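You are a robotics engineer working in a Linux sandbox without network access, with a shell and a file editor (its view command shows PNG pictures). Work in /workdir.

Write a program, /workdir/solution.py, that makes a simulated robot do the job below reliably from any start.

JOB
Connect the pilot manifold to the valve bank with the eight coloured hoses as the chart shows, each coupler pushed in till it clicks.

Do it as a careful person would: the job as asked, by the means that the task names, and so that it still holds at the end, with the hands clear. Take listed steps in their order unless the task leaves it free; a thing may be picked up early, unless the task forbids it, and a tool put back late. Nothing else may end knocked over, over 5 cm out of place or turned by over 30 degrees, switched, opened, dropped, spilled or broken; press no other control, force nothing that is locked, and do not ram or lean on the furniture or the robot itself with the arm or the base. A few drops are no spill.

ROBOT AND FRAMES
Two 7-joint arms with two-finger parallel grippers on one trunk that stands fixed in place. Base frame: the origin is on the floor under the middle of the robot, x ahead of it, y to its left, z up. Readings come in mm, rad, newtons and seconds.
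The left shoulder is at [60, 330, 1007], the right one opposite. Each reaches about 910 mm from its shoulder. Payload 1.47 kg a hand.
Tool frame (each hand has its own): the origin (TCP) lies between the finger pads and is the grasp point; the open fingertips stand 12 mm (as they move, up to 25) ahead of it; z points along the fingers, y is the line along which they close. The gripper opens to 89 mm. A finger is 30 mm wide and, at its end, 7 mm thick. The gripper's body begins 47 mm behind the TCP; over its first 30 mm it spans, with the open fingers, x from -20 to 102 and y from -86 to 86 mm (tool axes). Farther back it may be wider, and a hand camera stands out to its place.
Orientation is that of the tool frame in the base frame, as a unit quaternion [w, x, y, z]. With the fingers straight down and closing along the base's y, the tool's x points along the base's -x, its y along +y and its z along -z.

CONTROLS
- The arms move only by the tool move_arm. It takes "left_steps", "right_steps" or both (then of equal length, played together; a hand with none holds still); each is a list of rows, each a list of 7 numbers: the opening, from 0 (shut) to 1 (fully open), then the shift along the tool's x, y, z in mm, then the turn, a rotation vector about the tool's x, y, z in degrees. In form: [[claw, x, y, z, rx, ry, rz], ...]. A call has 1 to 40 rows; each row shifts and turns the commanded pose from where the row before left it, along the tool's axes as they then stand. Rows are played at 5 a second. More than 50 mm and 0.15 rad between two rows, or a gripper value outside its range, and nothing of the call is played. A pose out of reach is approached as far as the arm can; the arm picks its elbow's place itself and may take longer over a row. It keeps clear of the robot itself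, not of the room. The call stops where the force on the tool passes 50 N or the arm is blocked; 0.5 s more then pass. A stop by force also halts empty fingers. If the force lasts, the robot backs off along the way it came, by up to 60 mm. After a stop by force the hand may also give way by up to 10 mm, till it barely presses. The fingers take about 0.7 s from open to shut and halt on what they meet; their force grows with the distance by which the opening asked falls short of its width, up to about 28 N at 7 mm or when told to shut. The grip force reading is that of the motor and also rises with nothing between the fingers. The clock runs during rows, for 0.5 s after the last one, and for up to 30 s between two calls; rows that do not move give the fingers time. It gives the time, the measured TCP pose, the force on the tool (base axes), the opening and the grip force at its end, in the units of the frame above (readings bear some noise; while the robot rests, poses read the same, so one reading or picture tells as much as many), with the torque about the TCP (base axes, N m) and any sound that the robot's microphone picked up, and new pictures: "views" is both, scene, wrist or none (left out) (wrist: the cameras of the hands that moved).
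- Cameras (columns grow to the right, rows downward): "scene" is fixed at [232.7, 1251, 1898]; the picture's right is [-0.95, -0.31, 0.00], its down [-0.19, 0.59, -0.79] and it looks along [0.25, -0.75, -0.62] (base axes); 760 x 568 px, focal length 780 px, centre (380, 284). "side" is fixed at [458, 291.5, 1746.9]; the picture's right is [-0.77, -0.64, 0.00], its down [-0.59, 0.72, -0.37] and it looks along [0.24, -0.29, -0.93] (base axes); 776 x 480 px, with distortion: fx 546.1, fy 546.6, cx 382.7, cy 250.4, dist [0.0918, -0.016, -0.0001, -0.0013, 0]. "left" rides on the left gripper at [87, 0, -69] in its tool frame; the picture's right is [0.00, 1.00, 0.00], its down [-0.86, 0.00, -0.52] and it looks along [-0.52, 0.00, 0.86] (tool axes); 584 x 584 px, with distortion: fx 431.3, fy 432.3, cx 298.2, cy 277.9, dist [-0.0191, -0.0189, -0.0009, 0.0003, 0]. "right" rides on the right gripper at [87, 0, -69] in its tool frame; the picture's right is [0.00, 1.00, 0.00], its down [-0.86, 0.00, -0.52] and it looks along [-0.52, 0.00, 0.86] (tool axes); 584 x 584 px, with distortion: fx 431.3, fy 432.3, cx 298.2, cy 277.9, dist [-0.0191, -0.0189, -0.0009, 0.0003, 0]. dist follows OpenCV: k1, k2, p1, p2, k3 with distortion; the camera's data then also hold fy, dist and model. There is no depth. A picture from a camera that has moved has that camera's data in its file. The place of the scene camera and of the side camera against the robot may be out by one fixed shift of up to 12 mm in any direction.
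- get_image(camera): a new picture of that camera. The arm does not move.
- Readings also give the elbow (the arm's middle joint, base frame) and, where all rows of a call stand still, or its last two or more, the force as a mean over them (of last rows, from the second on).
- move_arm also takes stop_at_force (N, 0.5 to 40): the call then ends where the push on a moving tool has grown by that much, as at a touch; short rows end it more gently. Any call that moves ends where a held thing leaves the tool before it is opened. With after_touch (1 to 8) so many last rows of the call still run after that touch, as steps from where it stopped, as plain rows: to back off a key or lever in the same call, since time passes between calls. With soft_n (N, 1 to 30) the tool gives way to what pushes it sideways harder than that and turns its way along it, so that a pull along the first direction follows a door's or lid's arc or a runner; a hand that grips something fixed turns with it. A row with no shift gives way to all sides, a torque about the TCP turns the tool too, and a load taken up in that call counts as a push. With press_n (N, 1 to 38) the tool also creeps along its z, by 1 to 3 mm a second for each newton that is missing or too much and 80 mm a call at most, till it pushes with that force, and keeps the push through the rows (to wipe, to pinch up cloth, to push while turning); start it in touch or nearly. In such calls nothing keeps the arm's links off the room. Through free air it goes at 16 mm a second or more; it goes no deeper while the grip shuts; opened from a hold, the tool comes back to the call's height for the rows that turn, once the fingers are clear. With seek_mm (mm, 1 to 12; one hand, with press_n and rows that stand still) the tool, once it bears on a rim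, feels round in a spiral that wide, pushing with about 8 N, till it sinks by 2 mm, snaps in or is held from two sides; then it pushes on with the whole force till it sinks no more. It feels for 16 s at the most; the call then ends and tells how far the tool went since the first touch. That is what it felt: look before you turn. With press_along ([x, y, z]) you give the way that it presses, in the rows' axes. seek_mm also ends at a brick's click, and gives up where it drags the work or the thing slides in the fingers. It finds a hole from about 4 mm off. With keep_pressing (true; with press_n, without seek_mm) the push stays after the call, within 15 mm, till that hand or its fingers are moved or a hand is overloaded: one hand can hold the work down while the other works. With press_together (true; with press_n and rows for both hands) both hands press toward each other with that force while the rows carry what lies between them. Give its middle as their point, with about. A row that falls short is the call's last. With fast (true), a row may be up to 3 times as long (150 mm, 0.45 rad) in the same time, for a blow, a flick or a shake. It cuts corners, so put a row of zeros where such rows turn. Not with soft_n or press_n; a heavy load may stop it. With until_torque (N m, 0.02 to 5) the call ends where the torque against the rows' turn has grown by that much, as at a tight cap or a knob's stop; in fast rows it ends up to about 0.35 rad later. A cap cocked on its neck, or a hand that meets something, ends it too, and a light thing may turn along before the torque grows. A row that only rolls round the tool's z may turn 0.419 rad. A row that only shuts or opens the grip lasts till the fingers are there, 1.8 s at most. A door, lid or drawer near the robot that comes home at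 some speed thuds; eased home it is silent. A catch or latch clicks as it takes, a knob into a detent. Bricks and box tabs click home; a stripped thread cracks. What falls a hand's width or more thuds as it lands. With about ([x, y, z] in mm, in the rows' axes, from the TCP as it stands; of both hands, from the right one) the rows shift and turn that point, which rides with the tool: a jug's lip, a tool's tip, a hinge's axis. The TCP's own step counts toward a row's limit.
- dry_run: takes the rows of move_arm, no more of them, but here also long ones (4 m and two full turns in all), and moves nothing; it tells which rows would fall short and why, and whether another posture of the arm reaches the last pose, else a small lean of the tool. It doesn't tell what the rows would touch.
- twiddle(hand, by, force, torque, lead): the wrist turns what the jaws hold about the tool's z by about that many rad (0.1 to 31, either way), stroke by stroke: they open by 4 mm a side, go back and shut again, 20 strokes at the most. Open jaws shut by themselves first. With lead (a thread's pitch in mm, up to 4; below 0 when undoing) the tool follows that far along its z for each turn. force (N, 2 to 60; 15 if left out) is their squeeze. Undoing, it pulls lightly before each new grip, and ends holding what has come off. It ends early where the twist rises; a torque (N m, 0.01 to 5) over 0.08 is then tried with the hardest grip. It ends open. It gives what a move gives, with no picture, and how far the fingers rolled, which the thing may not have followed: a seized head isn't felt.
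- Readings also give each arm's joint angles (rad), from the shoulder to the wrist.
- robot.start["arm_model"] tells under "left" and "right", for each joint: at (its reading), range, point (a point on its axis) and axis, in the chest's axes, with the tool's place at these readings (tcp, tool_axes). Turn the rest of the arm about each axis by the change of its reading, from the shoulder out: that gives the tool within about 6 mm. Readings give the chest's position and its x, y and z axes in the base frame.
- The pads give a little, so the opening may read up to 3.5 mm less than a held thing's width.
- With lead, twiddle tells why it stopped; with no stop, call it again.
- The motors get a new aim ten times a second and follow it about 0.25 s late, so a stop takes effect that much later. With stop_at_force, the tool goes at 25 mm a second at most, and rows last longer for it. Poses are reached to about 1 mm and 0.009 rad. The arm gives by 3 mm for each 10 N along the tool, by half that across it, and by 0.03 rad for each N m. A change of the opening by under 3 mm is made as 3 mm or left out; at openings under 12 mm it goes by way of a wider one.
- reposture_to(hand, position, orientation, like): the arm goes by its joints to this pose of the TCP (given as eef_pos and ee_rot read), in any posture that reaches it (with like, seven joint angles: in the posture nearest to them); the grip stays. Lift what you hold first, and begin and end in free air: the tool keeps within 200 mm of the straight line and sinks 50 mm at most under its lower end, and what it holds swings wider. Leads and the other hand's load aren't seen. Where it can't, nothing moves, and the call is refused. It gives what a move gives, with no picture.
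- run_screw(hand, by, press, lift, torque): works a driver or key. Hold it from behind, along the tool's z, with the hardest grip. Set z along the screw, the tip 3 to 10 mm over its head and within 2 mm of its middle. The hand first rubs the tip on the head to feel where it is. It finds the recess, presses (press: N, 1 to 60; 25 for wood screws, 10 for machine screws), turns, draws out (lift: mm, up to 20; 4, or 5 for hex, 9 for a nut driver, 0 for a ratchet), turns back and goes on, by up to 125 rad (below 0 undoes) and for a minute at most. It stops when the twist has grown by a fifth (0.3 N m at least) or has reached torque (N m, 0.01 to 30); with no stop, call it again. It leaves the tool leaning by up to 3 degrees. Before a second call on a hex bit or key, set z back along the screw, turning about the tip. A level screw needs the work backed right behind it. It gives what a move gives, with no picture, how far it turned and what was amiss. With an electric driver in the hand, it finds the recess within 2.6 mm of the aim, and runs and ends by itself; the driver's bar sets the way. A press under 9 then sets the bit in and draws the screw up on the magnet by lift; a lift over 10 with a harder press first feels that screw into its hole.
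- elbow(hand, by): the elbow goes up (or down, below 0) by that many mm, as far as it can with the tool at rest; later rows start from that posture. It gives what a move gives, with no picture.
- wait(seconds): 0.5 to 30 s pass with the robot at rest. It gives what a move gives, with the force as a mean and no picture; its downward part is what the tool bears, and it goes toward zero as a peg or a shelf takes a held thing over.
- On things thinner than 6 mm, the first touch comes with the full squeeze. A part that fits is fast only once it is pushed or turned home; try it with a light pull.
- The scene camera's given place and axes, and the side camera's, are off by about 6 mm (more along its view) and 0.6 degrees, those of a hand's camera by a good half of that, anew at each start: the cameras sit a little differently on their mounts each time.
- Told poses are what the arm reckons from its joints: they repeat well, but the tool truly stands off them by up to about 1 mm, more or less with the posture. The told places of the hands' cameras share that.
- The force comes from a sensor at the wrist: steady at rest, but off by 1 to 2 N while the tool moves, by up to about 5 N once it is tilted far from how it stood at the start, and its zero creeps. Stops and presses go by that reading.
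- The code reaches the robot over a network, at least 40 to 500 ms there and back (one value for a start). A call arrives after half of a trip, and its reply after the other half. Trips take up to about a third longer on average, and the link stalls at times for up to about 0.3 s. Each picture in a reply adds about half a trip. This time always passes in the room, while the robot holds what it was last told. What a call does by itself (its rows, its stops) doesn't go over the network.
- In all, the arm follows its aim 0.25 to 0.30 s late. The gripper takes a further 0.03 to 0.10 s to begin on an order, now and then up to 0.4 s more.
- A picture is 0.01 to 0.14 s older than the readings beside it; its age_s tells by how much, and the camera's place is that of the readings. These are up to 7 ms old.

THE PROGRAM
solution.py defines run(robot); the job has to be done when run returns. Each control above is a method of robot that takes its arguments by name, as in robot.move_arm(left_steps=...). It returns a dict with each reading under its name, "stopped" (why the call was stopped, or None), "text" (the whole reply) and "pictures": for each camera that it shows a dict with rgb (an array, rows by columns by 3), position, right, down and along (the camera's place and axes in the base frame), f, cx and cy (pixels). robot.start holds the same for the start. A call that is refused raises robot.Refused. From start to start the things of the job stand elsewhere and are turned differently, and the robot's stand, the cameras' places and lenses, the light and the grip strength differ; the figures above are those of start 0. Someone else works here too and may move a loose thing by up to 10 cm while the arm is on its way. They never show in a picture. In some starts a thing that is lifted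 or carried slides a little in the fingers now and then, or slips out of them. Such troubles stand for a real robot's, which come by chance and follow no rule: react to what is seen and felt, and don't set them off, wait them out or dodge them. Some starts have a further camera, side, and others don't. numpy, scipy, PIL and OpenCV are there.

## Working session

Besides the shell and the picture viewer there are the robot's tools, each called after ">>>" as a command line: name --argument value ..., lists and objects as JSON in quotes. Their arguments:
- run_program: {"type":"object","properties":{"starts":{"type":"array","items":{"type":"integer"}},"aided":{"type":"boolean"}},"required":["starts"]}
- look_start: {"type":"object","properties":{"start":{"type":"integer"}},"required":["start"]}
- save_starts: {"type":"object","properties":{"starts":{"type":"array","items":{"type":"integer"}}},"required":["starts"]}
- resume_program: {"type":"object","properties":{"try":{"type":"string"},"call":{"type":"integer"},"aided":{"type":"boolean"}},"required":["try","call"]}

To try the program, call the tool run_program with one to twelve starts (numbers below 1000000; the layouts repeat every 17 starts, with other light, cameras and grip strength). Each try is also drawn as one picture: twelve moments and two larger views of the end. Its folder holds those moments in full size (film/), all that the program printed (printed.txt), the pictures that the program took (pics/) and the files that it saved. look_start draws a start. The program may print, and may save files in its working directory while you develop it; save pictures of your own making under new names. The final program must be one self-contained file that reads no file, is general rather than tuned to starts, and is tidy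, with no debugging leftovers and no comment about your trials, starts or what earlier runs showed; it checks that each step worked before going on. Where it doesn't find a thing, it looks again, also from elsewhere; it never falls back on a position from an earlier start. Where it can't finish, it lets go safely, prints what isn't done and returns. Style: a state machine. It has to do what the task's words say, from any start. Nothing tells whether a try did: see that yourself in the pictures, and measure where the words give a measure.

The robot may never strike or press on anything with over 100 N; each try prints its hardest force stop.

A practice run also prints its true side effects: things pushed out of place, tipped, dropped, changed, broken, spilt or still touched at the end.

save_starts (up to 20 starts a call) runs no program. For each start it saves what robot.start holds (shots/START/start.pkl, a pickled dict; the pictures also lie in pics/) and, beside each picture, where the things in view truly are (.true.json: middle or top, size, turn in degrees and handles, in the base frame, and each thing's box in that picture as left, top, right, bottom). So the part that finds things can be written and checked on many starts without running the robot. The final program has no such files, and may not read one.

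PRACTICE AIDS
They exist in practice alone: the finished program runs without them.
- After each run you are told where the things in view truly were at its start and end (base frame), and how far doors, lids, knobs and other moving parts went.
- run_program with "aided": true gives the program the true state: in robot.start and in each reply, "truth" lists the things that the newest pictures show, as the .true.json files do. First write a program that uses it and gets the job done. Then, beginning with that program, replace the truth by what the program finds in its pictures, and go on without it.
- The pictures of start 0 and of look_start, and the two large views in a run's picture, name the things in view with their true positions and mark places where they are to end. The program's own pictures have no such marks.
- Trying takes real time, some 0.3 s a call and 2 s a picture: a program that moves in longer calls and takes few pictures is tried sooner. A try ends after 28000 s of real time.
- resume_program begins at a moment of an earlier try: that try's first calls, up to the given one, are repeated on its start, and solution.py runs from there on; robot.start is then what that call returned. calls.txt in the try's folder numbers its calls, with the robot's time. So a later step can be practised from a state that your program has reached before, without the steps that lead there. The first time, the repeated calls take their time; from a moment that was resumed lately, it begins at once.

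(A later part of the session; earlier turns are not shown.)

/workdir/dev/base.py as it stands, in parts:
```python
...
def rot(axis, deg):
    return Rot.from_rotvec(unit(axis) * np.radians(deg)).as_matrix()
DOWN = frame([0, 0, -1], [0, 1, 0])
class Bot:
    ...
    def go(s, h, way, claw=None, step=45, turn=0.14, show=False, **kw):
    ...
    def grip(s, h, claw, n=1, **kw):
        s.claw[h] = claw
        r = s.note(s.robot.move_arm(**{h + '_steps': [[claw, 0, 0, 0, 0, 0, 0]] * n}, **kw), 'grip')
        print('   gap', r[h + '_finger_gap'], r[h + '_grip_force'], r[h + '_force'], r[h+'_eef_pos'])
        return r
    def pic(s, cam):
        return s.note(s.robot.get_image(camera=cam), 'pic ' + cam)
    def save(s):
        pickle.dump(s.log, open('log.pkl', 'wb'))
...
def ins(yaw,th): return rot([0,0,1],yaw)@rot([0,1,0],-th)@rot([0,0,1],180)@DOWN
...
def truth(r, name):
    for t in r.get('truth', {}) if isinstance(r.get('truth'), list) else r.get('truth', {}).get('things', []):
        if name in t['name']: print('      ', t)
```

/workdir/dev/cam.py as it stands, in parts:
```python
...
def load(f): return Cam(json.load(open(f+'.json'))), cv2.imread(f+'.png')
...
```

View /workdir/tmp/m.png

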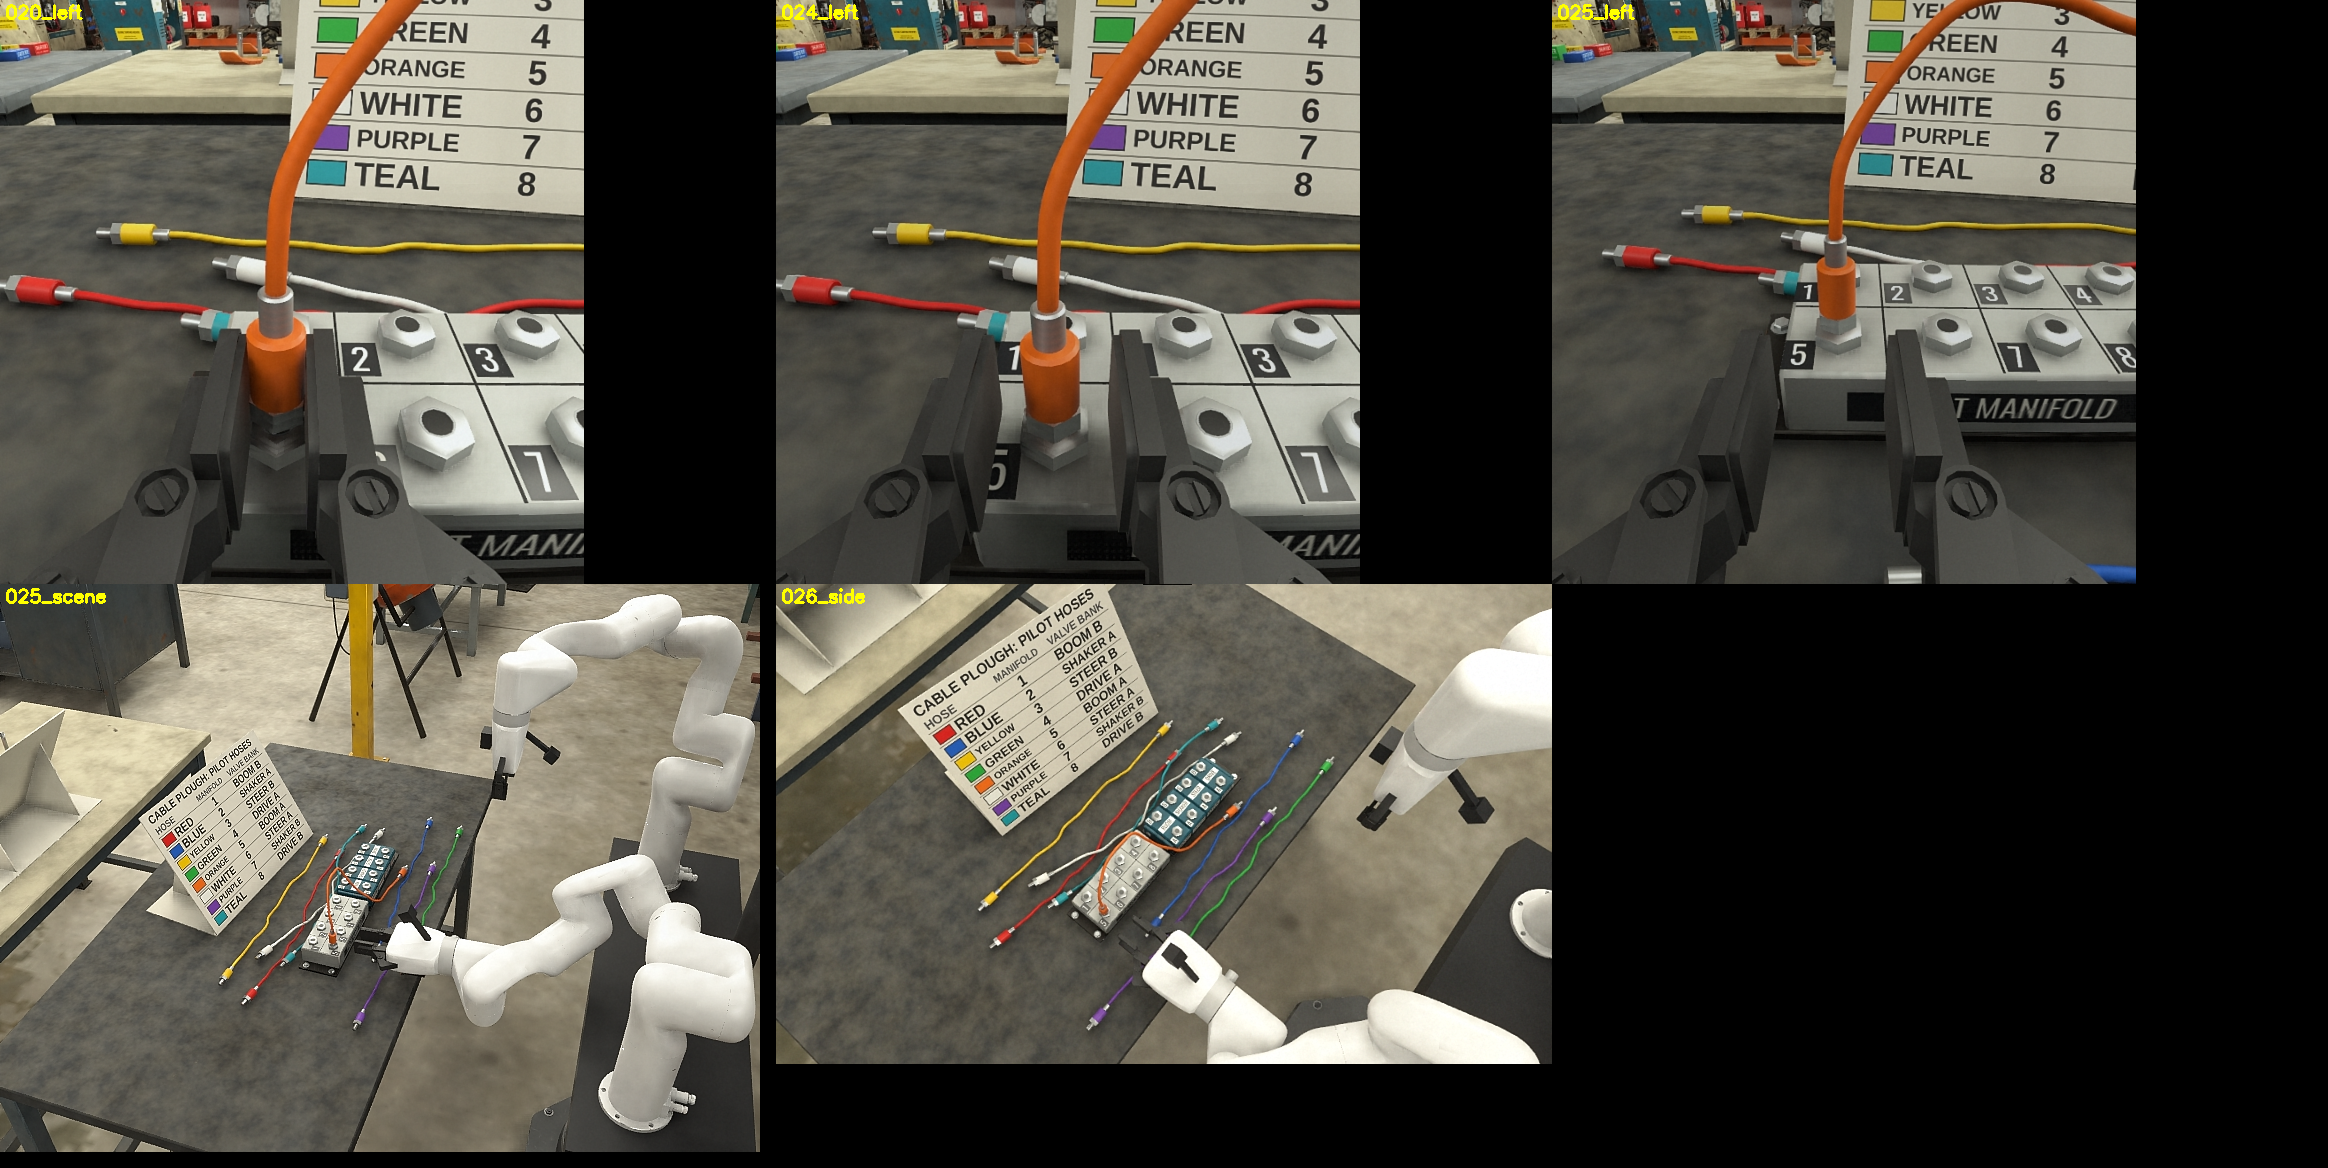

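```bash
cd /workdir; cat runs/007_start0/calls.txt | tail -8; python3 -c "
import pickle
for r in pickle.load(open('runs/007_start0/log.pkl','rb')): print([k for k in r if 'left_' not in k and 'right_' not in k])"; cat > dev/e2.py <<'EOF'
def run(robot):
    b = Bot(robot)
    def step(dz, n=1):
        r = b.robot.move_arm(left_steps=[[0, dz, 0, 0, 0, 0, 0]] * n); b.last = r
        c = [t['centre'] for t in r['truth'] if t['name'] == 'orange coupler']
        print(dz, r['left_eef_pos'], r['left_force'], r['stopped'], c[:1], {k: v for k, v in r.items() if 'sound' in k or 'hear' in k})
        return r
    try:
        h = 'left'
        RI = ins(0, 89.5)
        p = np.array([661, 171, 810.])
        b.go(h, [(p, RI), (p, RI)])
        b.grip(h, 0)
        for i in range(9): step(2)
        r = b.pic('left'); truth(r, 'orange c')
        for i in range(18):
            r = step(-2)
            if r['left_force'][2] > 36: break
        r = b.pic('left'); truth(r, 'orange c')
        for i in range(24): step(2)
        r = b.pic('left'); truth(r, 'orange c')
    finally:
        b.save()
EOF
cat dev/base.py dev/kin.py dev/e2.py > solution.py
```

```text
12 19.6 s move_arm
13 20.9 s move_arm
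14 25.2 s move_arm
15 26.4 s move_arm
16 27.6 s move_arm
17 29.5 s move_arm
18 30.7 s move_arm
19 31.2 s get_image
['stopped', 'text', 'time', "left joints allow a turn about the tool's z of", 'chest position', 'chest axes', 'truth', 'pictures']
['stopped', 'text', 'time', "left joints allow a turn about the tool's z of", 'the left tool went since the first touch', 'chest position', 'chest axes', 'stopped in row 2 (left hand)', 'truth', 'pictures']
['stopped', 'text', 'time', "left joints allow a turn about the tool's z of", 'chest position', 'chest axes', 'truth', 'pictures']
['stopped', 'text', 'time', "left joints allow a turn about the tool's z of", 'chest position', 'chest axes', 'stopped in row 3 (left hand)', 'truth', 'pictures']
['stopped', 'text', 'time', "left joints allow a turn about the tool's z of", 'chest position', 'chest axes', 'truth', 'pictures']
['stopped', 'text', 'time', "left joints allow a turn about the tool's z of", 'chest position', 'chest axes', 'truth', 'pictures']
['stopped', 'text', 'taken', 'truth', 'pictures']
```

>>> resume_program --try "007_start0" --call 17 --aided true

```text
start 0: the program ran to its end; ended at 80 s after 56 calls; force stops 0; side effects: ph orange hose a is still touched; picture: runs/008_start0/film.png
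truly, at the start (base frame, mm): red pilot hose middle [794.0, 72.0, 743.0]; red coupler middle [801.0, 319.0, 747.0], turned -9.0 degrees; red coupler middle [796.0, -175.0, 747.0], turned -4.0 degrees; blue pilot hose middle [611.0, -121.0, 743.0]; blue coupler middle [601.0, 127.0, 747.0], turned 2.0 degrees; blue coupler middle [622.0, -369.0, 747.0], turned 2.0 degrees; yellow pilot hose middle [862.0, 36.0, 743.0]; yellow coupler middle [871.0, 284.0, 747.0], turned -2.0 degrees; yellow coupler middle [854.0, -212.0, 747.0], turned -2.0 degrees; green pilot hose middle [539.0, -106.0, 743.0]; green coupler middle [539.0, 142.0, 747.0], turned 0.0 degrees; green coupler middle [538.0, -355.0, 747.0], turned 0.0 degrees; orange pilot hose middle [630.0, 45.0, 743.0]; orange coupler middle [630.0, 293.0, 747.0], turned 0.0 degrees; orange coupler middle [630.0, -203.0, 747.0], turned 0.0 degrees; white pilot hose middle [769.0, -42.0, 745.0]
truly, at the end (base frame, mm): red pilot hose middle [794.0, 72.0, 743.0]; red coupler middle [801.0, 319.0, 747.0], turned -9.0 degrees; red coupler middle [796.0, -175.0, 747.0], turned -4.0 degrees; blue pilot hose middle [611.0, -121.0, 743.0]; blue coupler middle [601.0, 127.0, 747.0], turned 2.0 degrees; blue coupler middle [622.0, -369.0, 747.0], turned 2.0 degrees; yellow pilot hose middle [862.0, 36.0, 743.0]; yellow coupler middle [871.0, 284.0, 747.0], turned -2.0 degrees; yellow coupler middle [854.0, -212.0, 747.0], turned -2.0 degrees; green pilot hose middle [538.0, -106.0, 743.0]; green coupler middle [534.0, 143.0, 747.0], turned 3.0 degrees; green coupler middle [538.0, -355.0, 747.0], turned 0.0 degrees; orange pilot hose middle [678.0, 35.0, 836.0]; orange coupler middle [680.0, 171.0, 835.0], turned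 36.0 degrees; orange coupler middle [628.0, -154.0, 747.0], turned 173.0 degrees; white pilot hose middle [769.0, -42.0, 745.0]
.0, 804.0]] {}
-2 [661.5, 171.7, 808.7] [-5.3, 1.4, 23.2] None [[680.0, 171.0, 804.0]] {}
--- 4 pic left real 39.4
       {'name': 'orange coupler', 'centre': [680.0, 171.0, 804.0], 'size': [17.0, 14.0, 53.0], 'yaw': 36.0, 'tilt': 0, 'foot_top_z': [777.0, 830.0]}
       {'name': 'orange coupler', 'centre': [628.0, -153.0, 747.0], 'size': [17.0, 14.0, 53.0], 'yaw': 173.0, 'tilt': 90, 'foot_top_z': [736.0, 758.0]}
2 [661.5, 171.7, 808.8] [-4.8, 1.4, 20.5] None [[680.0, 171.0, 804.0]] {}
2 [661.6, 171.7, 808.8] [-3.9, 1.2, 17.6] None [[680.0, 171.0, 804.0]] {}
2 [661.7, 171.7, 808.9] [-3.4, 1.0, 15.1] None [[680.0, 171.0, 804.0]] {}
2 [661.7, 171.7, 809.0] [-2.5, 1.1, 12.4] None [[680.0, 171.0, 804.0]] {}
2 [661.7, 171.5, 809.1] [0.0, 1.1, 9.8] None [[680.0, 171.0, 804.0]] {}
2 [661.8, 171.5, 809.2] [-1.4, 0.7, 7.6] None [[680.0, 171.0, 804.0]] {}
2 [661.8, 171.4, 809.3] [-1.1, 0.7, 4.9] None [[680.0, 171.0, 804.0]] {}
2 [661.8, 171.4, 809.4] [1.9, 0.9, 3.0] None [[680.0, 171.0, 804.0]] {}
2 [661.9, 171.5, 809.7] [0.9, 0.6, 0.8] None [[681.0, 171.0, 804.0]] {}
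2 [661.8, 171.5, 810.8] [3.3, 0.3, -1.2] None [[680.0, 171.0, 806.0]] {}
2 [661.6, 171.6, 813.3] [2.9, 0.4, -1.0] None [[680.0, 171.0, 808.0]] {}
2 [661.6, 171.7, 815.1] [0.4, 0.3, -0.9] None [[680.0, 171.0, 810.0]] {}
2 [661.7, 171.5, 817.2] [-0.3, 0.0, -0.3] None [[680.0, 171.0, 812.0]] {}
2 [661.6, 171.6, 819.1] [0.0, 0.2, -0.5] None [[680.0, 171.0, 814.0]] {}
2 [661.8, 171.7, 821.3] [0.1, 0.1, -0.5] None [[680.0, 171.0, 816.0]] {}
2 [661.9, 172.0, 824.1] [0.2, 0.2, -0.2] None [[680.0, 171.0, 819.0]] {}
2 [661.7, 171.8, 825.1] [0.2, 0.4, -0.6] None [[680.0, 171.0, 820.0]] {}
2 [661.7, 171.8, 828.2] [0.0, 0.3, -0.3] None [[680.0, 171.0, 823.0]] {}
2 [661.7, 171.6, 829.6] [-0.3, 0.1, -0.2] None [[680.0, 171.0, 824.0]] {}
2 [661.7, 171.8, 831.1] [0.0, 0.1, -0.1] None [[680.0, 171.0, 826.0]] {}
2 [661.7, 171.6, 833.2] [-0.3, 0.2, -0.2] None [[680.0, 171.0, 828.0]] {}
2 [661.6, 171.2, 835.8] [-0.4, 0.4, -0.3] None [[680.0, 171.0, 831.0]] {}
2 [661.7, 171.3, 838.2] [-0.1, 0.3, -0.5] None [[680.0, 171.0, 833.0]] {}
2 [661.4, 171.5, 840.2] [0.0, 0.0, -0.3] None [[680.0, 171.0, 835.0]] {}
--- 5 pic left real 68.5
       {'name': 'orange coupler', 'centre': [680.0, 171.0, 835.0], 'size': [17.0, 14.0, 53.0], 'yaw': 36.0, 'tilt': 1, 'foot_top_z': [808.0, 862.0]}
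       {'name': 'orange coupler', 'centre': [628.0, -154.0, 747.0], 'size': [17.0, 14.0, 53.0], 'yaw': 173.0, 'tilt': 90, 'foot_top_z': [736.0, 758.0]}
```

```bash
cd /workdir; head -36 runs/008_start0/printed.txt | cut -c1-200
```

```text
--- 1 left 2 rows real 0.8
   t 30.7 err [ 0.3  0.5 -0.4] 0.01 F [-0.2, -0.1, -0.5] gap 30.7 stopped None q [1.442, 1.819, -1.079, 2.114, 0.723, -0.831, 1.213]
--- 2 grip real 2.8
   gap 16.3 27.4 [-0.3, 0.2, 0.0] [661.3, 171.5, 809.7]
2 [661.3, 171.3, 811.6] [-0.5, 0.6, -0.5] None [[680.0, 171.0, 806.0]] {}
2 [661.2, 171.4, 813.7] [-0.3, 0.2, -0.5] None [[680.0, 171.0, 808.0]] {}
2 [661.4, 171.3, 815.8] [-0.1, -0.1, -0.4] None [[680.0, 171.0, 810.0]] {}
2 [661.1, 171.6, 817.7] [-0.3, 0.0, -0.9] None [[680.0, 171.0, 812.0]] {}
2 [661.2, 171.7, 819.6] [-0.2, 0.0, -0.7] None [[680.0, 171.0, 814.0]] {}
2 [661.2, 171.5, 821.7] [-0.2, -0.2, -0.4] None [[680.0, 171.0, 816.0]] {}
2 [661.1, 171.3, 823.5] [-0.1, 0.2, -0.3] None [[680.0, 171.0, 818.0]] {}
2 [661.2, 171.4, 826.0] [-0.1, 0.1, -0.5] None [[680.0, 171.0, 820.0]] {}
2 [661.2, 171.4, 827.8] [-0.2, 0.3, -0.3] None [[680.0, 171.0, 822.0]] {}
--- 3 pic left real 16.7
       {'name': 'orange coupler', 'centre': [680.0, 171.0, 822.0], 'size': [17.0, 14.0, 53.0], 'yaw': 35.0, 'tilt': 0, 'foot_top_z': [796.0, 849.0]}
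       {'name': 'orange coupler', 'centre': [628.0, -153.0, 747.0], 'size': [17.0, 14.0, 53.0], 'yaw': 173.0, 'tilt': 90, 'foot_top_z': [736.0, 758.0]}
-2 [661.2, 171.7, 825.2] [-0.4, 0.2, -0.6] None [[680.0, 171.0, 820.0]] {}
-2 [661.4, 171.3, 824.2] [0.0, 0.1, -0.2] None [[680.0, 171.0, 819.0]] {}
-2 [661.4, 171.7, 821.7] [0.0, 0.3, -0.3] None [[680.0, 171.0, 816.0]] {}
-2 [661.3, 171.8, 819.3] [-0.1, 0.2, -0.3] None [[680.0, 171.0, 814.0]] {}
-2 [661.3, 171.3, 818.2] [0.1, 0.2, -0.5] None [[680.0, 171.0, 813.0]] {}
-2 [661.2, 171.6, 815.9] [-0.2, 0.1, -0.4] None [[680.0, 171.0, 810.0]] {}
-2 [661.1, 171.5, 813.6] [-0.2, 0.3, -0.2] None [[680.0, 171.0, 808.0]] {}
-2 [661.2, 171.6, 811.6] [0.1, 0.1, -0.4] None [[680.0, 171.0, 806.0]] {}
-2 [661.3, 171.7, 809.7] [0.1, -0.1, 0.2] None [[680.0, 171.0, 804.0]] {}
-2 [661.3, 171.6, 809.6] [-0.6, 0.0, 3.1] None [[680.0, 171.0, 804.0]] {}
-2 [661.2, 171.6, 809.5] [-1.3, 0.4, 6.2] None [[680.0, 171.0, 804.0]] {}
-2 [661.1, 171.6, 809.4] [-3.5, 0.8, 9.3] None [[680.0, 171.0, 804.0]] {}
-2 [661.1, 171.6, 809.4] [-3.7, 1.4, 11.9] None [[680.0, 171.0, 804.0]] {}
-2 [661.0, 171.6, 809.3] [-3.5, 0.7, 13.5] None [[680.0, 171.0, 804.0]] {}
-2 [661.1, 171.6, 809.2] [-4.6, 1.8, 16.1] None [[680.0, 171.0, 804.0]] {}
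-2 [661.2, 171.7, 809.2] [-4.5, 1.1, 18.8] None [[680.0, 171.0, 804.0]] {}
-2 [661.3, 171.7, 809.0] [-4.6, 1.3, 20.7] None [[680.0, 171.0, 804.0]] {}
-2 [661.5, 171.7, 808.7] [-5.3, 1.4, 23.2] None [[680.0, 171.0, 804.0]] {}
--- 4 pic left real 39.4
       {'name': 'orange coupler', 'centre': [680.0, 171.0, 804.0], 'size': [17.0, 14.0, 53.0], 'yaw': 36.0, 'tilt': 0, 'foot_top_z': [777.0, 830.0]}
```

```bash
cd /workdir; cat > dev/e2.py <<'EOF'
def run(robot):
    b = Bot(robot)
    def step(dz, n=1, **kw):
        r = b.robot.move_arm(left_steps=[[0, dz, 0, 0, 0, 0, 0]] * n, **kw); b.last = r
        c = [t['centre'] for t in r['truth'] if t['name'] == 'orange coupler']
        print(dz, r['left_eef_pos'], r['left_force'], r['left_wrist_torque'], r['stopped'], c[:1], {k: v for k, v in r.items() if 'sound' in k or 'hear' in k or 'mic' in k}, [l for l in r['text'].split('\n') if not l.startswith(('left', 'right', 'chest', 'time'))])
        return r
    try:
        h = 'left'
        RI = ins(0, 89.5)
        p = np.array([661, 171, 814.])
        b.go(h, [(p, RI), (p, RI)])
        b.grip(h, 0)
        for i in range(14):
            r = step(-3)
            if r['left_force'][2] > 42: break
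        r = b.pic('left'); truth(r, 'orange c')
        for i in range(12): step(5)
        r = b.pic('left'); truth(r, 'orange c')
    finally:
        b.save()
EOF
cat dev/base.py dev/kin.py dev/e2.py > solution.py
```

```text
(no output)
```

>>> resume_program --try "007_start0" --call 17 --aided true

```text
start 0: the program ran to its end; ended at 57 s after 30 calls; force stops 0; side effects: ph orange hose a is still touched; picture: runs/009_start0/film.png
truly, at the start (base frame, mm): red pilot hose middle [794.0, 72.0, 743.0]; red coupler middle [801.0, 319.0, 747.0], turned -9.0 degrees; red coupler middle [796.0, -175.0, 747.0], turned -4.0 degrees; blue pilot hose middle [611.0, -121.0, 743.0]; blue coupler middle [601.0, 127.0, 747.0], turned 2.0 degrees; blue coupler middle [622.0, -369.0, 747.0], turned 2.0 degrees; yellow pilot hose middle [862.0, 36.0, 743.0]; yellow coupler middle [871.0, 284.0, 747.0], turned -2.0 degrees; yellow coupler middle [854.0, -212.0, 747.0], turned -2.0 degrees; green pilot hose middle [539.0, -106.0, 743.0]; green coupler middle [539.0, 142.0, 747.0], turned 0.0 degrees; green coupler middle [538.0, -355.0, 747.0], turned 0.0 degrees; orange pilot hose middle [630.0, 45.0, 743.0]; orange coupler middle [630.0, 293.0, 747.0], turned 0.0 degrees; orange coupler middle [630.0, -203.0, 747.0], turned 0.0 degrees; white pilot hose middle [769.0, -42.0, 745.0]
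truly, at the end (base frame, mm): red pilot hose middle [794.0, 72.0, 743.0]; red coupler middle [801.0, 319.0, 747.0], turned -9.0 degrees; red coupler middle [796.0, -175.0, 747.0], turned -4.0 degrees; blue pilot hose middle [611.0, -121.0, 743.0]; blue coupler middle [601.0, 127.0, 747.0], turned 2.0 degrees; blue coupler middle [622.0, -369.0, 747.0], turned 2.0 degrees; yellow pilot hose middle [862.0, 36.0, 743.0]; yellow coupler middle [871.0, 284.0, 747.0], turned -2.0 degrees; yellow coupler middle [854.0, -212.0, 747.0], turned -2.0 degrees; green pilot hose middle [538.0, -106.0, 743.0]; green coupler middle [534.0, 143.0, 747.0], turned 3.0 degrees; green coupler middle [538.0, -355.0, 747.0], turned 0.0 degrees; orange pilot hose middle [678.0, 35.0, 834.0]; orange coupler middle [679.0, 171.0, 831.0], turned 40.0 degrees; orange coupler middle [628.0, -154.0, 747.0], turned 173.0 degrees; white pilot hose middle [769.0, -42.0, 745.0]
.42, 0.09] None [[681.0, 171.0, 804.0]] {} []
-3 [662.4, 171.3, 807.4] [-3.5, 3.9, 27.4] [0.08, -0.41, 0.05] None [[681.0, 171.0, 803.0]] {} []
-3 [662.2, 171.6, 804.1] [-5.2, 3.7, 28.0] [0.08, -0.45, 0.02] None [[680.0, 171.0, 803.0]] {'heard': 'snap'} ['heard: snap']
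-3 [662.6, 171.5, 802.7] [-3.1, 4.6, 26.5] [0.25, -0.6, -0.11] None [[680.0, 171.0, 803.0]] {} []
-3 [662.6, 171.5, 802.7] [-5.0, 4.6, 32.2] [0.1, -0.46, 0.01] None [[680.0, 171.0, 803.0]] {} []
-3 [662.7, 171.4, 802.6] [-6.1, 4.2, 37.2] [0.22, -0.58, -0.13] None [[680.0, 171.0, 803.0]] {} []
-3 [662.9, 171.4, 802.6] [-6.4, 8.1, 35.3] [0.54, -0.39, 0.16] None [[680.0, 171.0, 803.0]] {} []
--- 3 pic left real 27.6
       {'name': 'orange coupler', 'centre': [680.0, 171.0, 803.0], 'size': [17.0, 14.0, 53.0], 'yaw': 38.0, 'tilt': 0, 'foot_top_z': [776.0, 829.0]}
       {'name': 'orange coupler', 'centre': [628.0, -154.0, 747.0], 'size': [17.0, 14.0, 53.0], 'yaw': 173.0, 'tilt': 90, 'foot_top_z': [736.0, 758.0]}
5 [663.1, 171.4, 802.6] [-4.9, 6.5, 33.8] [0.2, -0.2, 0.29] None [[680.0, 171.0, 803.0]] {} []
5 [663.1, 171.4, 802.6] [-3.2, 4.5, 28.8] [0.07, -0.37, 0.13] None [[680.0, 171.0, 803.0]] {} []
5 [663.1, 171.4, 802.6] [-1.0, 4.0, 21.1] [0.04, -0.59, 0.12] None [[680.0, 171.0, 803.0]] {} []
5 [663.2, 171.8, 802.9] [1.1, 3.4, 14.0] [0.03, -0.6, 0.0] None [[680.0, 171.0, 803.0]] {} []
5 [663.3, 171.8, 803.1] [2.9, 2.8, 7.2] [0.01, -0.58, -0.04] None [[680.0, 171.0, 803.0]] {} []
5 [663.2, 171.8, 803.3] [3.9, 2.6, 0.8] [0.0, -0.41, -0.08] None [[680.0, 171.0, 803.0]] {} []
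5 [663.0, 171.8, 803.4] [5.8, 2.0, -0.2] [-0.03, -0.26, -0.04] None [[680.0, 171.0, 803.0]] {} []
5 [662.8, 171.6, 803.6] [7.7, 1.5, -5.9] [-0.05, -0.07, -0.06] None [[680.0, 171.0, 803.0]] {} []
5 [662.7, 171.6, 803.9] [9.2, 1.4, -13.1] [-0.04, 0.04, -0.04] None [[680.0, 171.0, 803.0]] {} []
5 [661.5, 170.7, 821.1] [0.0, 0.0, -0.4] [-0.01, 0.02, 0.02] None [[679.0, 170.0, 821.0]] {'heard': 'pop'} ['heard: pop']
5 [661.7, 171.2, 826.8] [-0.1, -0.1, -0.7] [-0.02, -0.02, 0.03] None [[679.0, 171.0, 826.0]] {} []
5 [661.6, 171.2, 831.8] [0.0, 0.3, -0.2] [-0.02, 0.06, -0.03] None [[679.0, 171.0, 831.0]] {} []
--- 4 pic left real 47.2
       {'name': 'orange coupler', 'centre': [679.0, 171.0, 831.0], 'size': [17.0, 14.0, 53.0], 'yaw': 40.0, 'tilt': 1, 'foot_top_z': [804.0, 857.0]}
       {'name': 'orange coupler', 'centre': [628.0, -154.0, 747.0], 'size': [17.0, 14.0, 53.0], 'yaw': 173.0, 'tilt': 90, 'foot_top_z': [736.0, 758.0]}
```

```bash
cd /workdir; head -16 runs/009_start0/printed.txt | cut -c1-200
```

```text
--- 1 left 2 rows real 0.9
   t 30.7 err [-0.2  0.1  0.4] 0.12 F [-0.3, -0.3, -0.2] gap 30.7 stopped None q [1.445, 1.808, -1.084, 2.124, 0.71, -0.833, 1.216]
--- 2 grip real 2.7
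   gap 16.3 28.2 [-0.9, 1.7, -0.1] [661.0, 171.5, 813.7]
-3 [660.8, 171.5, 813.4] [-1.6, 2.3, 4.1] [0.07, 0.0, 0.04] None [[680.0, 171.0, 804.0]] {} []
-3 [660.7, 171.5, 813.3] [-2.2, 2.1, 7.0] [0.07, 0.03, 0.07] None [[680.0, 171.0, 804.0]] {} []
-3 [660.6, 171.6, 813.1] [-3.4, 2.5, 12.7] [0.07, 0.03, 0.07] None [[680.0, 171.0, 804.0]] {} []
-3 [660.6, 171.6, 812.9] [-3.6, 2.2, 14.5] [0.06, -0.09, 0.05] None [[680.0, 171.0, 804.0]] {} []
-3 [660.8, 171.6, 812.7] [-4.3, 2.7, 18.6] [0.07, -0.15, 0.06] None [[680.0, 171.0, 804.0]] {} []
-3 [661.0, 171.5, 812.2] [-5.1, 2.7, 22.6] [0.06, -0.24, 0.08] None [[680.0, 171.0, 804.0]] {} []
-3 [661.5, 171.4, 811.2] [-5.0, 3.4, 25.6] [0.06, -0.35, 0.06] None [[680.0, 171.0, 804.0]] {} []
-3 [662.1, 171.5, 809.4] [-3.3, 3.5, 26.0] [0.07, -0.42, 0.09] None [[681.0, 171.0, 804.0]] {} []
-3 [662.4, 171.3, 807.4] [-3.5, 3.9, 27.4] [0.08, -0.41, 0.05] None [[681.0, 171.0, 803.0]] {} []
-3 [662.2, 171.6, 804.1] [-5.2, 3.7, 28.0] [0.08, -0.45, 0.02] None [[680.0, 171.0, 803.0]] {'heard': 'snap'} ['heard: snap']
-3 [662.6, 171.5, 802.7] [-3.1, 4.6, 26.5] [0.25, -0.6, -0.11] None [[680.0, 171.0, 803.0]] {} []
-3 [662.6, 171.5, 802.7] [-5.0, 4.6, 32.2] [0.1, -0.46, 0.01] None [[680.0, 171.0, 803.0]] {} []
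```

```bash
cd /workdir; cat > dev/e2.py <<'EOF'
def run(robot):
    b = Bot(robot)
    try:
        for h, s in (('left', 1), ('right', -1)):
            RP = rot([0,0,1], 90 * s) @ ins(0, 0) if False else rot([0,0,1], -90 * s) @ ins(0, 0)
            yaw = -20 * s
            if h == 'right':
                b.go(h, [([520, -280, 950], rot([0,0,1], -45) @ DOWN)], claw=0.2)
            b.go(h, [([600, 280 * s, 900], RP)], claw=0.2)
            b.go(h, [([600, 200 * s, 900], ins(yaw, 0))])
            b.go(h, [([620, 170 * s, 900], ins(yaw, 40))])
            b.go(h, [([620, 130 * s, 900], ins(yaw, 78))])
            b.go(h, [([690, 100 * s, 850], ins(yaw, 78))], views='scene')
            b.go(h, [([690, 30 * s, 850], ins(0, 78))])
            b.go(h, [([640, 170 * s, 850], ins(0, 78))])
            b.go(h, [([620, 130 * s, 900], ins(yaw, 78)), ([600, 200 * s, 900], ins(yaw, 0)), ([600, 280 * s, 900], RP)])
            b.go(h, [([620, 130 * s, 900], ins(yaw, 78))])
            b.go(h, [([600, 280 * s, 900], RP)])
        h = 'left'
        b.go(h, [([600, 200, 950], ins(-20, 0)), ([620, 200, 1400], ins(-20, 90))]); b.pic('side')
        b.go(h, [([620, 200, 1400], ins(-20, 90) @ rot([0,0,1], 90))]); b.pic('side')
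        b.go(h, [([620, 200, 1400], ins(-20, 90) @ rot([0,0,1], 170))]); b.pic('side')
    finally:
        b.save()
EOF
cat dev/base.py dev/kin.py dev/e2.py > solution.py
```

```text
(no output)
```

>>> run_program --starts '[0,17,34]'

```text
start 0: the program ran to its end; ended at 73 s after 27 calls; force stops 0; side effects: none; picture: runs/010_start0/film.png
truly, at the start (base frame, mm): red pilot hose middle [794.0, 72.0, 743.0]; red coupler middle [801.0, 319.0, 747.0], turned -9.0 degrees; red coupler middle [796.0, -175.0, 747.0], turned -4.0 degrees; blue pilot hose middle [611.0, -121.0, 743.0]; blue coupler middle [601.0, 127.0, 747.0], turned 2.0 degrees; blue coupler middle [622.0, -369.0, 747.0], turned 2.0 degrees; yellow pilot hose middle [862.0, 36.0, 743.0]; yellow coupler middle [871.0, 284.0, 747.0], turned -2.0 degrees; yellow coupler middle [854.0, -212.0, 747.0], turned -2.0 degrees; green pilot hose middle [539.0, -106.0, 743.0]; green coupler middle [539.0, 142.0, 747.0], turned 0.0 degrees; green coupler middle [538.0, -355.0, 747.0], turned 0.0 degrees; orange pilot hose middle [630.0, 45.0, 743.0]; orange coupler middle [630.0, 293.0, 747.0], turned 0.0 degrees; orange coupler middle [630.0, -203.0, 747.0], turned 0.0 degrees; white pilot hose middle [769.0, -42.0, 745.0]
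truly, at the end (base frame, mm): red pilot hose middle [794.0, 72.0, 743.0]; red coupler middle [801.0, 319.0, 747.0], turned -9.0 degrees; red coupler middle [796.0, -175.0, 747.0], turned -4.0 degrees; blue pilot hose middle [611.0, -121.0, 743.0]; blue coupler middle [601.0, 127.0, 747.0], turned 2.0 degrees; blue coupler middle [622.0, -369.0, 747.0], turned 2.0 degrees; yellow pilot hose middle [862.0, 36.0, 743.0]; yellow coupler middle [871.0, 284.0, 747.0], turned -2.0 degrees; yellow coupler middle [854.0, -212.0, 747.0], turned -2.0 degrees; green pilot hose middle [539.0, -106.0, 743.0]; green coupler middle [539.0, 142.0, 747.0], turned 0.0 degrees; green coupler middle [538.0, -355.0, 747.0], turned 0.0 degrees; orange pilot hose middle [630.0, 45.0, 743.0]; orange coupler middle [630.0, 293.0, 747.0], turned 0.0 degrees; orange coupler middle [630.0, -203.0, 747.0], turned 0.0 degrees; white pilot hose middle [769.0, -42.0, 745.0]
- 10 left 13 rows real 22.2
   t 30.2 err [-0.2 -2.7 -0.3] 0.11 F [0.3, 0.2, 0.0] gap 17.6 stopped None q [-0.784, 0.527, 1.037, 1.827, -0.513, 1.084, -1.127]
--- 11 right 6 rows real 23.7
   t 32.2 err [ 0.1 -0.1  0.2] 0.23 F [0.4, 0.2, 0.3] gap 17.6 stopped None q [1.396, -0.003, -1.288, 2.091, -0.002, 1.056, -2.244]
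--- 12 right 6 rows real 24.9
   t 34.1 err [-0.2  0.4 -0.3] 0.11 F [1.0, 0.0, -0.1] gap 17.6 stopped None q [1.037, 0.592, -1.131, 1.82, 0.597, 1.121, -1.876]
--- 13 right 9 rows real 26.6
   t 36.8 err [0.2 0.2 0.6] 0.22 F [0.5, 0.0, -0.1] gap 17.6 stopped None q [1.229, 0.799, -1.299, 1.738, 0.808, 1.257, -0.625]
--- 14 right 5 rows real 27.8
   t 38.5 err [-0.4 -0.3 -0.2] 0.33 F [-0.1, -0.4, -0.7] gap 17.6 stopped None q [1.477, 0.543, -1.194, 2.173, 1.609, 0.38, -1.278]
--- 15 right 5 rows real 30.1
   t 42.2 err [ 0.4 -0.1  0.5] 0.1 F [-0.7, -0.5, -1.4] gap 17.6 stopped None q [-0.255, 0.794, 0.679, 2.368, 0.016, -1.241, -0.476]
--- 16 right 3 rows real 31.8
   t 43.5 err [ 0.3  0.2 -0.2] 0.15 F [-0.6, -0.3, -2.3] gap 17.6 stopped None q [-0.14, 1.047, 0.621, 2.011, -0.021, -1.14, -0.538]
--- 17 right 3 rows real 33.3
   t 45.7 err [-0.7 -1.2 -0.1] 0.27 F [-0.4, -0.6, -2.1] gap 17.6 stopped None q [0.257, 1.203, 0.661, 1.588, 0.569, -1.311, -0.75]
--- 18 right 4 rows real 34.4
   t 47.4 err [-0.4  0.2 -0.1] 0.31 F [-0.8, -0.3, -1.8] gap 17.6 stopped None q [-0.093, 1.014, 0.648, 2.152, 0.361, -1.457, -0.543]
--- 19 right 22 rows real 37.5
   t 52.6 err [-0.1  0.5  0.5] 0.3 F [0.0, 0.3, -0.1] gap 17.6 stopped None q [0.251, 0.305, -0.173, 1.855, 0.059, 0.984, -1.52]
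--- 20 right 13 rows real 40.7
   t 57.2 err [0.8 0.2 0.1] 0.26 F [-0.6, -0.6, -1.6] gap 17.6 stopped None q [-0.438, 0.941, 0.913, 2.365, 0.035, -1.244, -0.71]
--- 21 right 13 rows real 43.3
   t 61.3 err [-1.1  0.9 -0.5] 0.2 F [-0.1, 0.0, 0.2] gap 17.6 stopped None q [-0.817, 0.55, 1.077, 1.829, -0.546, 1.096, -1.11]
--- 22 left 21 rows real 46.4
   t 66.2 err [ 0.9  0.9 -0.4] 0.43 F [-0.4, 0.3, 0.0] gap 17.6 stopped None q [-0.173, -0.265, 0.419, 1.796, 1.468, 0.117, -1.358]
--- 23 pic side real 47.3
--- 24 left 12 rows real 48.9
   t 69.7 err [ 0.5 -0.2  0.4] 0.46 F [-0.5, 0.3, 0.0] gap 17.6 stopped None q [-0.127, -0.258, 0.389, 1.789, 1.517, 0.101, -2.991]
--- 25 pic side real 49.7
--- 26 left 10 rows real 51.3
   t 73.0 err [-0.6 -0.5  0. ] 0.44 F [-0.2, 0.1, 0.0] gap 17.6 stopped None q [0.888, -0.314, -0.576, 1.983, -0.054, -0.141, -3.079]
--- 27 pic side real 52.2

start 17: the program ran to its end; ended at 50 s after 27 calls; force stops 0; side effects: none; picture: runs/010_start17/film.png
truly, at the start (base frame, mm): red pilot hose middle [794.0, 72.0, 743.0]; red coupler middle [801.0, 319.0, 747.0], turned -9.0 degrees; red coupler middle [796.0, -175.0, 747.0], turned -4.0 degrees; blue pilot hose middle [611.0, -121.0, 743.0]; blue coupler middle [601.0, 127.0, 747.0], turned 2.0 degrees; blue coupler middle [622.0, -369.0, 747.0], turned 2.0 degrees; yellow pilot hose middle [862.0, 36.0, 743.0]; yellow coupler middle [871.0, 284.0, 747.0], turned -2.0 degrees; yellow coupler middle [854.0, -212.0, 747.0], turned -2.0 degrees; green pilot hose middle [539.0, -106.0, 743.0]; green coupler middle [539.0, 142.0, 747.0], turned 0.0 degrees; green coupler middle [538.0, -355.0, 747.0], turned 0.0 degrees; orange pilot hose middle [630.0, 45.0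, 743.0]; orange coupler middle [630.0, 293.0, 747.0], turned 0.0 degrees; orange coupler middle [630.0, -203.0, 747.0], turned 0.0 degrees; white pilot hose middle [769.0, -42.0, 745.0]
truly, at the end (base frame, mm): red pilot hose middle [794.0, 72.0, 743.0]; red coupler middle [801.0, 319.0, 747.0], turned -9.0 degrees; red coupler middle [796.0, -175.0, 747.0], turned -4.0 degrees; blue pilot hose middle [611.0, -121.0, 743.0]; blue coupler middle [601.0, 127.0, 747.0], turned 2.0 degrees; blue coupler middle [622.0, -369.0, 747.0], turned 2.0 degrees; yellow pilot hose middle [862.0, 36.0, 743.0]; yellow coupler middle [871.0, 284.0, 747.0], turned -2.0 degrees; yellow coupler middle [854.0, -212.0, 747.0], turned -2.0 degrees; green pilot hose middle [539.0, -106.0, 743.0]; green coupler middle [539.0, 142.0, 747.0], turned 0.0 degrees; green coupler middle [538.0, -355.0, 747.0], turned 0.0 degrees; orange pilot hose middle [630.0, 45.0, 743.0]; orange coupler middle [630.0, 293.0, 747.0], turned 0.0 degrees; orange coupler middle [630.0, -203.0, 747.0], turned 0.0 degrees; white pilot hose middle [769.0, -42.0, 745.0]
 left 5 rows real 10.8
   t 13.2 err [-81.4 107.   71.4] 34.05 F [0.0, -0.2, -0.1] gap 17.6 stopped None q [-2.372, -1.812, 0.801, 1.918, 1.56, 2.375, 3.061]
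--- 11 right 6 rows real 12.8
   t 16.1 err [-0.1 -0.9  0.4] 0.33 F [-0.1, 0.1, 0.0] gap 17.6 stopped None q [1.475, -0.044, -1.356, 2.101, -0.047, 1.045, -2.215]
--- 12 right 6 rows real 14.1
   t 18.1 err [ 0.5  0.1 -0.5] 0.67 F [0.2, -0.1, -0.3] gap 17.6 stopped None q [1.035, 0.614, -1.143, 1.803, 0.613, 1.145, -1.881]
--- 13 right 9 rows real 16.0
   t 20.8 err [-0.6  0.  -0.8] 0.37 F [0.1, 0.1, -0.1] gap 17.6 stopped None q [1.241, 0.819, -1.319, 1.745, 0.834, 1.264, -0.639]
--- 14 right 5 rows real 17.9
   t 23.4 err [0.2 0.9 1. ] 0.2 F [0.0, -0.7, 0.0] gap 17.6 stopped None q [1.504, 0.581, -1.236, 2.171, 1.625, 0.419, -1.269]
--- 15 right 5 rows real 19.2
   t 25.4 err [ 0.3 -0.1  1.1] 0.44 F [0.1, -1.7, 0.2] gap 17.6 stopped None q [1.775, 1.306, -1.382, 2.354, 3.061, 0.869, -1.803]
--- 16 right 3 rows real 20.5
   t 26.5 err [-69.7 -30.1  50.6] 0.61 F [0.0, -1.4, 0.0] gap 17.6 stopped None q [1.775, 1.306, -1.381, 2.353, 3.061, 0.869, -1.803]
--- 17 right 3 rows real 22.0
   t 28.7 err [-4.2 -7.4  2.9] 1.4 F [-0.1, -1.5, 0.2] gap 17.6 stopped None q [1.613, 1.735, -1.377, 1.611, 2.869, 0.061, -1.136]
--- 18 right 4 rows real 23.5
   t 31.1 err [ 0.3  0.2 -0.9] 0.18 F [-0.3, -0.8, 0.3] gap 17.6 stopped None q [1.803, 1.883, -1.342, 2.114, 3.03, 0.391, -1.117]
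--- 19 right 22 rows real 26.8
   t 36.3 err [ 0.2 -0.4 -0.1] 0.41 F [0.2, 0.2, -0.1] gap 17.6 stopped None q [1.124, 1.412, -1.801, 1.738, 1.372, 1.772, -2.229]
--- 20 right 13 rows real 29.2
   t 39.7 err [ 0.5 -0.8  1.3] 0.57 F [0.1, -1.4, 0.5] gap 17.6 stopped None q [1.782, 1.335, -1.386, 2.353, 3.065, 0.864, -1.782]
--- 21 right 13 rows real 31.3
   t 43.1 err [0.2 0.  0.6] 0.3 F [0.0, 0.0, 0.0] gap 17.6 stopped None q [1.122, 1.422, -1.81, 1.738, 1.379, 1.782, -2.227]
--- 22 left 25 rows real 32.3
   t 44.2 err [-101.7  186.5 -428.3] 128.31 F [0.0, -0.1, 0.0] gap 17.6 stopped None q [-2.368, -1.81, 0.801, 1.918, 1.559, 2.374, 3.063]
--- 23 pic side real 33.2
--- 24 left 12 rows real 34.0
   t 45.7 err [-101.2  185.9 -426.4] 90.75 F [0.1, -0.4, 0.4] gap 17.6 stopped None q [-2.396, -1.834, 0.768, 1.92, 1.588, 2.409, 3.06]
--- 25 pic side real 34.8
--- 26 left 14 rows real 37.0
   t 49.8 err [-0.7  1.9  1.1] 0.31 F [0.9, 0.0, 1.5] gap 17.6 stopped None q [-2.072, -1.534, 0.607, 1.941, 2.548, 1.511, 2.602]
--- 27 pic side real 38.0

start 34: the program ran to its end; ended at 70 s after 27 calls; force stops 0; side effects: none; picture: runs/010_start34/film.png
truly, at the start (base frame, mm): red pilot hose middle [794.0, 72.0, 743.0]; red coupler middle [801.0, 319.0, 747.0], turned -9.0 degrees; red coupler middle [796.0, -175.0, 747.0], turned -4.0 degrees; blue pilot hose middle [611.0, -121.0, 743.0]; blue coupler middle [601.0, 127.0, 747.0], turned 2.0 degrees; blue coupler middle [622.0, -369.0, 747.0], turned 2.0 degrees; yellow pilot hose middle [862.0, 36.0, 743.0]; yellow coupler middle [871.0, 284.0, 747.0], turned -2.0 degrees; yellow coupler middle [854.0, -212.0, 747.0], turned -2.0 degrees; green pilot hose middle [539.0, -106.0, 743.0];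 green coupler middle [539.0, 142.0, 747.0], turned 0.0 degrees; green coupler middle [538.0, -355.0, 747.0], turned 0.0 degrees; orange pilot hose middle [630.0, 45.0, 743.0]; orange coupler middle [630.0, 293.0, 747.0], turned 0.0 degrees; orange coupler middle [630.0, -203.0, 747.0], turned 0.0 degrees; white pilot hose middle [769.0, -42.0, 745.0]
truly, at the end (base frame, mm): red pilot hose middle [794.0, 72.0, 743.0]; red coupler middle [801.0, 319.0, 747.0], turned -9.0 degrees; red coupler middle [796.0, -175.0, 747.0], turned -4.0 degrees; blue pilot hose middle [611.0, -121.0, 743.0]; blue coupler middle [601.0, 127.0, 747.0], turned 2.0 degrees; blue coupler middle [622.0, -369.0, 747.0], turned 2.0 degrees; yellow pilot hose middle [862.0, 36.0, 743.0]; yellow coupler middle [871.0, 284.0, 747.0], turned -2.0 degrees; yellow coupler middle [854.0, -212.0, 747.0], turned -2.0 degrees; green pilot hose middle [539.0, -106.0, 743.0]; green coupler middle [539.0, 142.0, 747.0], turned 0.0 degrees; green coupler middle [538.0, -355.0, 747.0], turned 0.0 degrees; orange pilot hose middle [630.0, 45.0, 743.0]; orange coupler middle [630.0, 293.0, 747.0], turned 0.0 degrees; orange coupler middle [630.0, -203.0, 747.0], turned 0.0 degrees; white pilot hose middle [769.0, -42.0, 745.0]
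39, -0.656]
--- 10 left 13 rows real 22.0
   t 30.8 err [ 0.4 -0.3 -0.3] 0.36 F [0.4, -0.1, 0.0] gap 17.6 stopped None q [-0.843, 0.581, 1.115, 1.822, -0.576, 1.11, -1.093]
--- 11 right 6 rows real 23.6
   t 33.0 err [-0.5  0.9 -0.2] 0.23 F [-0.3, 0.2, -0.1] gap 18.0 stopped None q [1.433, -0.017, -1.319, 2.096, -0.017, 1.052, -2.232]
--- 12 right 6 rows real 25.0
   t 35.0 err [ 0.7 -0.3 -0.1] 0.3 F [-0.1, 0.0, 0.2] gap 18.0 stopped None q [1.042, 0.602, -1.141, 1.817, 0.604, 1.124, -1.885]
--- 13 right 9 rows real 26.8
   t 37.4 err [ 0.  -0.9  0.5] 0.35 F [-0.2, -0.5, 0.0] gap 18.0 stopped None q [1.23, 0.796, -1.3, 1.745, 0.81, 1.25, -0.625]
--- 14 right 5 rows real 28.6
   t 39.2 err [ 0.  -0.4 -0.4] 0.32 F [0.3, -1.3, 0.0] gap 18.0 stopped None q [1.492, 0.571, -1.222, 2.171, 1.62, 0.41, -1.272]
--- 15 right 5 rows real 30.1
   t 41.2 err [0.2 0.4 1.3] 0.66 F [0.2, -1.3, 1.4] gap 18.0 stopped None q [1.77, 1.276, -1.381, 2.354, 3.056, 0.871, -1.833]
--- 16 right 3 rows real 31.3
   t 42.0 err [-68.1 -29.   49.8] 0.74 F [0.5, -1.5, 0.8] gap 18.0 stopped None q [1.763, 1.278, -1.375, 2.346, 3.058, 0.867, -1.833]
--- 17 right 3 rows real 32.6
   t 44.0 err [ 0.2 -0.1  0.7] 0.27 F [0.9, -2.1, -0.1] gap 18.0 stopped None q [1.574, 1.719, -1.358, 1.534, 2.819, -0.01, -1.098]
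--- 18 right 4 rows real 34.0
   t 46.3 err [ 0.7  1.4 -0.3] 0.27 F [0.7, -2.3, 0.3] gap 18.0 stopped None q [1.808, 1.906, -1.346, 2.115, 3.005, 0.401, -1.068]
--- 19 right 22 rows real 37.6
   t 52.2 err [-0.6 -0.9  1. ] 0.36 F [0.2, -0.4, 0.0] gap 18.0 stopped None q [1.147, 1.36, -1.765, 1.754, 1.325, 1.71, -2.217]
--- 20 right 13 rows real 40.0
   t 55.6 err [0.6 0.3 0.9] 0.4 F [0.2, -1.5, 0.7] gap 18.0 stopped None q [1.803, 1.449, -1.4, 2.353, 3.067, 0.871, -1.662]
--- 21 right 13 rows real 42.1
   t 58.9 err [-1.  -1.  -1.8] 0.2 F [0.0, -0.6, 0.0] gap 18.0 stopped None q [1.089, 1.564, -1.913, 1.747, 1.499, 1.906, -2.241]
--- 22 left 21 rows real 45.4
   t 63.9 err [-0.2  1.1  0. ] 0.16 F [0.0, 0.3, -0.6] gap 17.6 stopped None q [-0.312, -0.286, 0.524, 1.792, 1.555, 0.155, -1.408]
--- 23 pic side real 46.3
--- 24 left 12 rows real 48.0
   t 67.2 err [-0.6 -0.8 -0.3] 0.26 F [0.2, 0.0, -1.0] gap 17.6 stopped None q [-0.302, -0.284, 0.522, 1.794, 1.531, 0.147, -2.964]
--- 25 pic side real 48.7
--- 26 left 10 rows real 50.2
   t 70.2 err [ 0.2  0.4 -0.3] 0.35 F [0.4, 0.7, -1.5] gap 17.6 stopped None q [0.906, -0.314, -0.593, 1.986, -0.061, -0.154, -3.079]
--- 27 pic side real 51.1
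```

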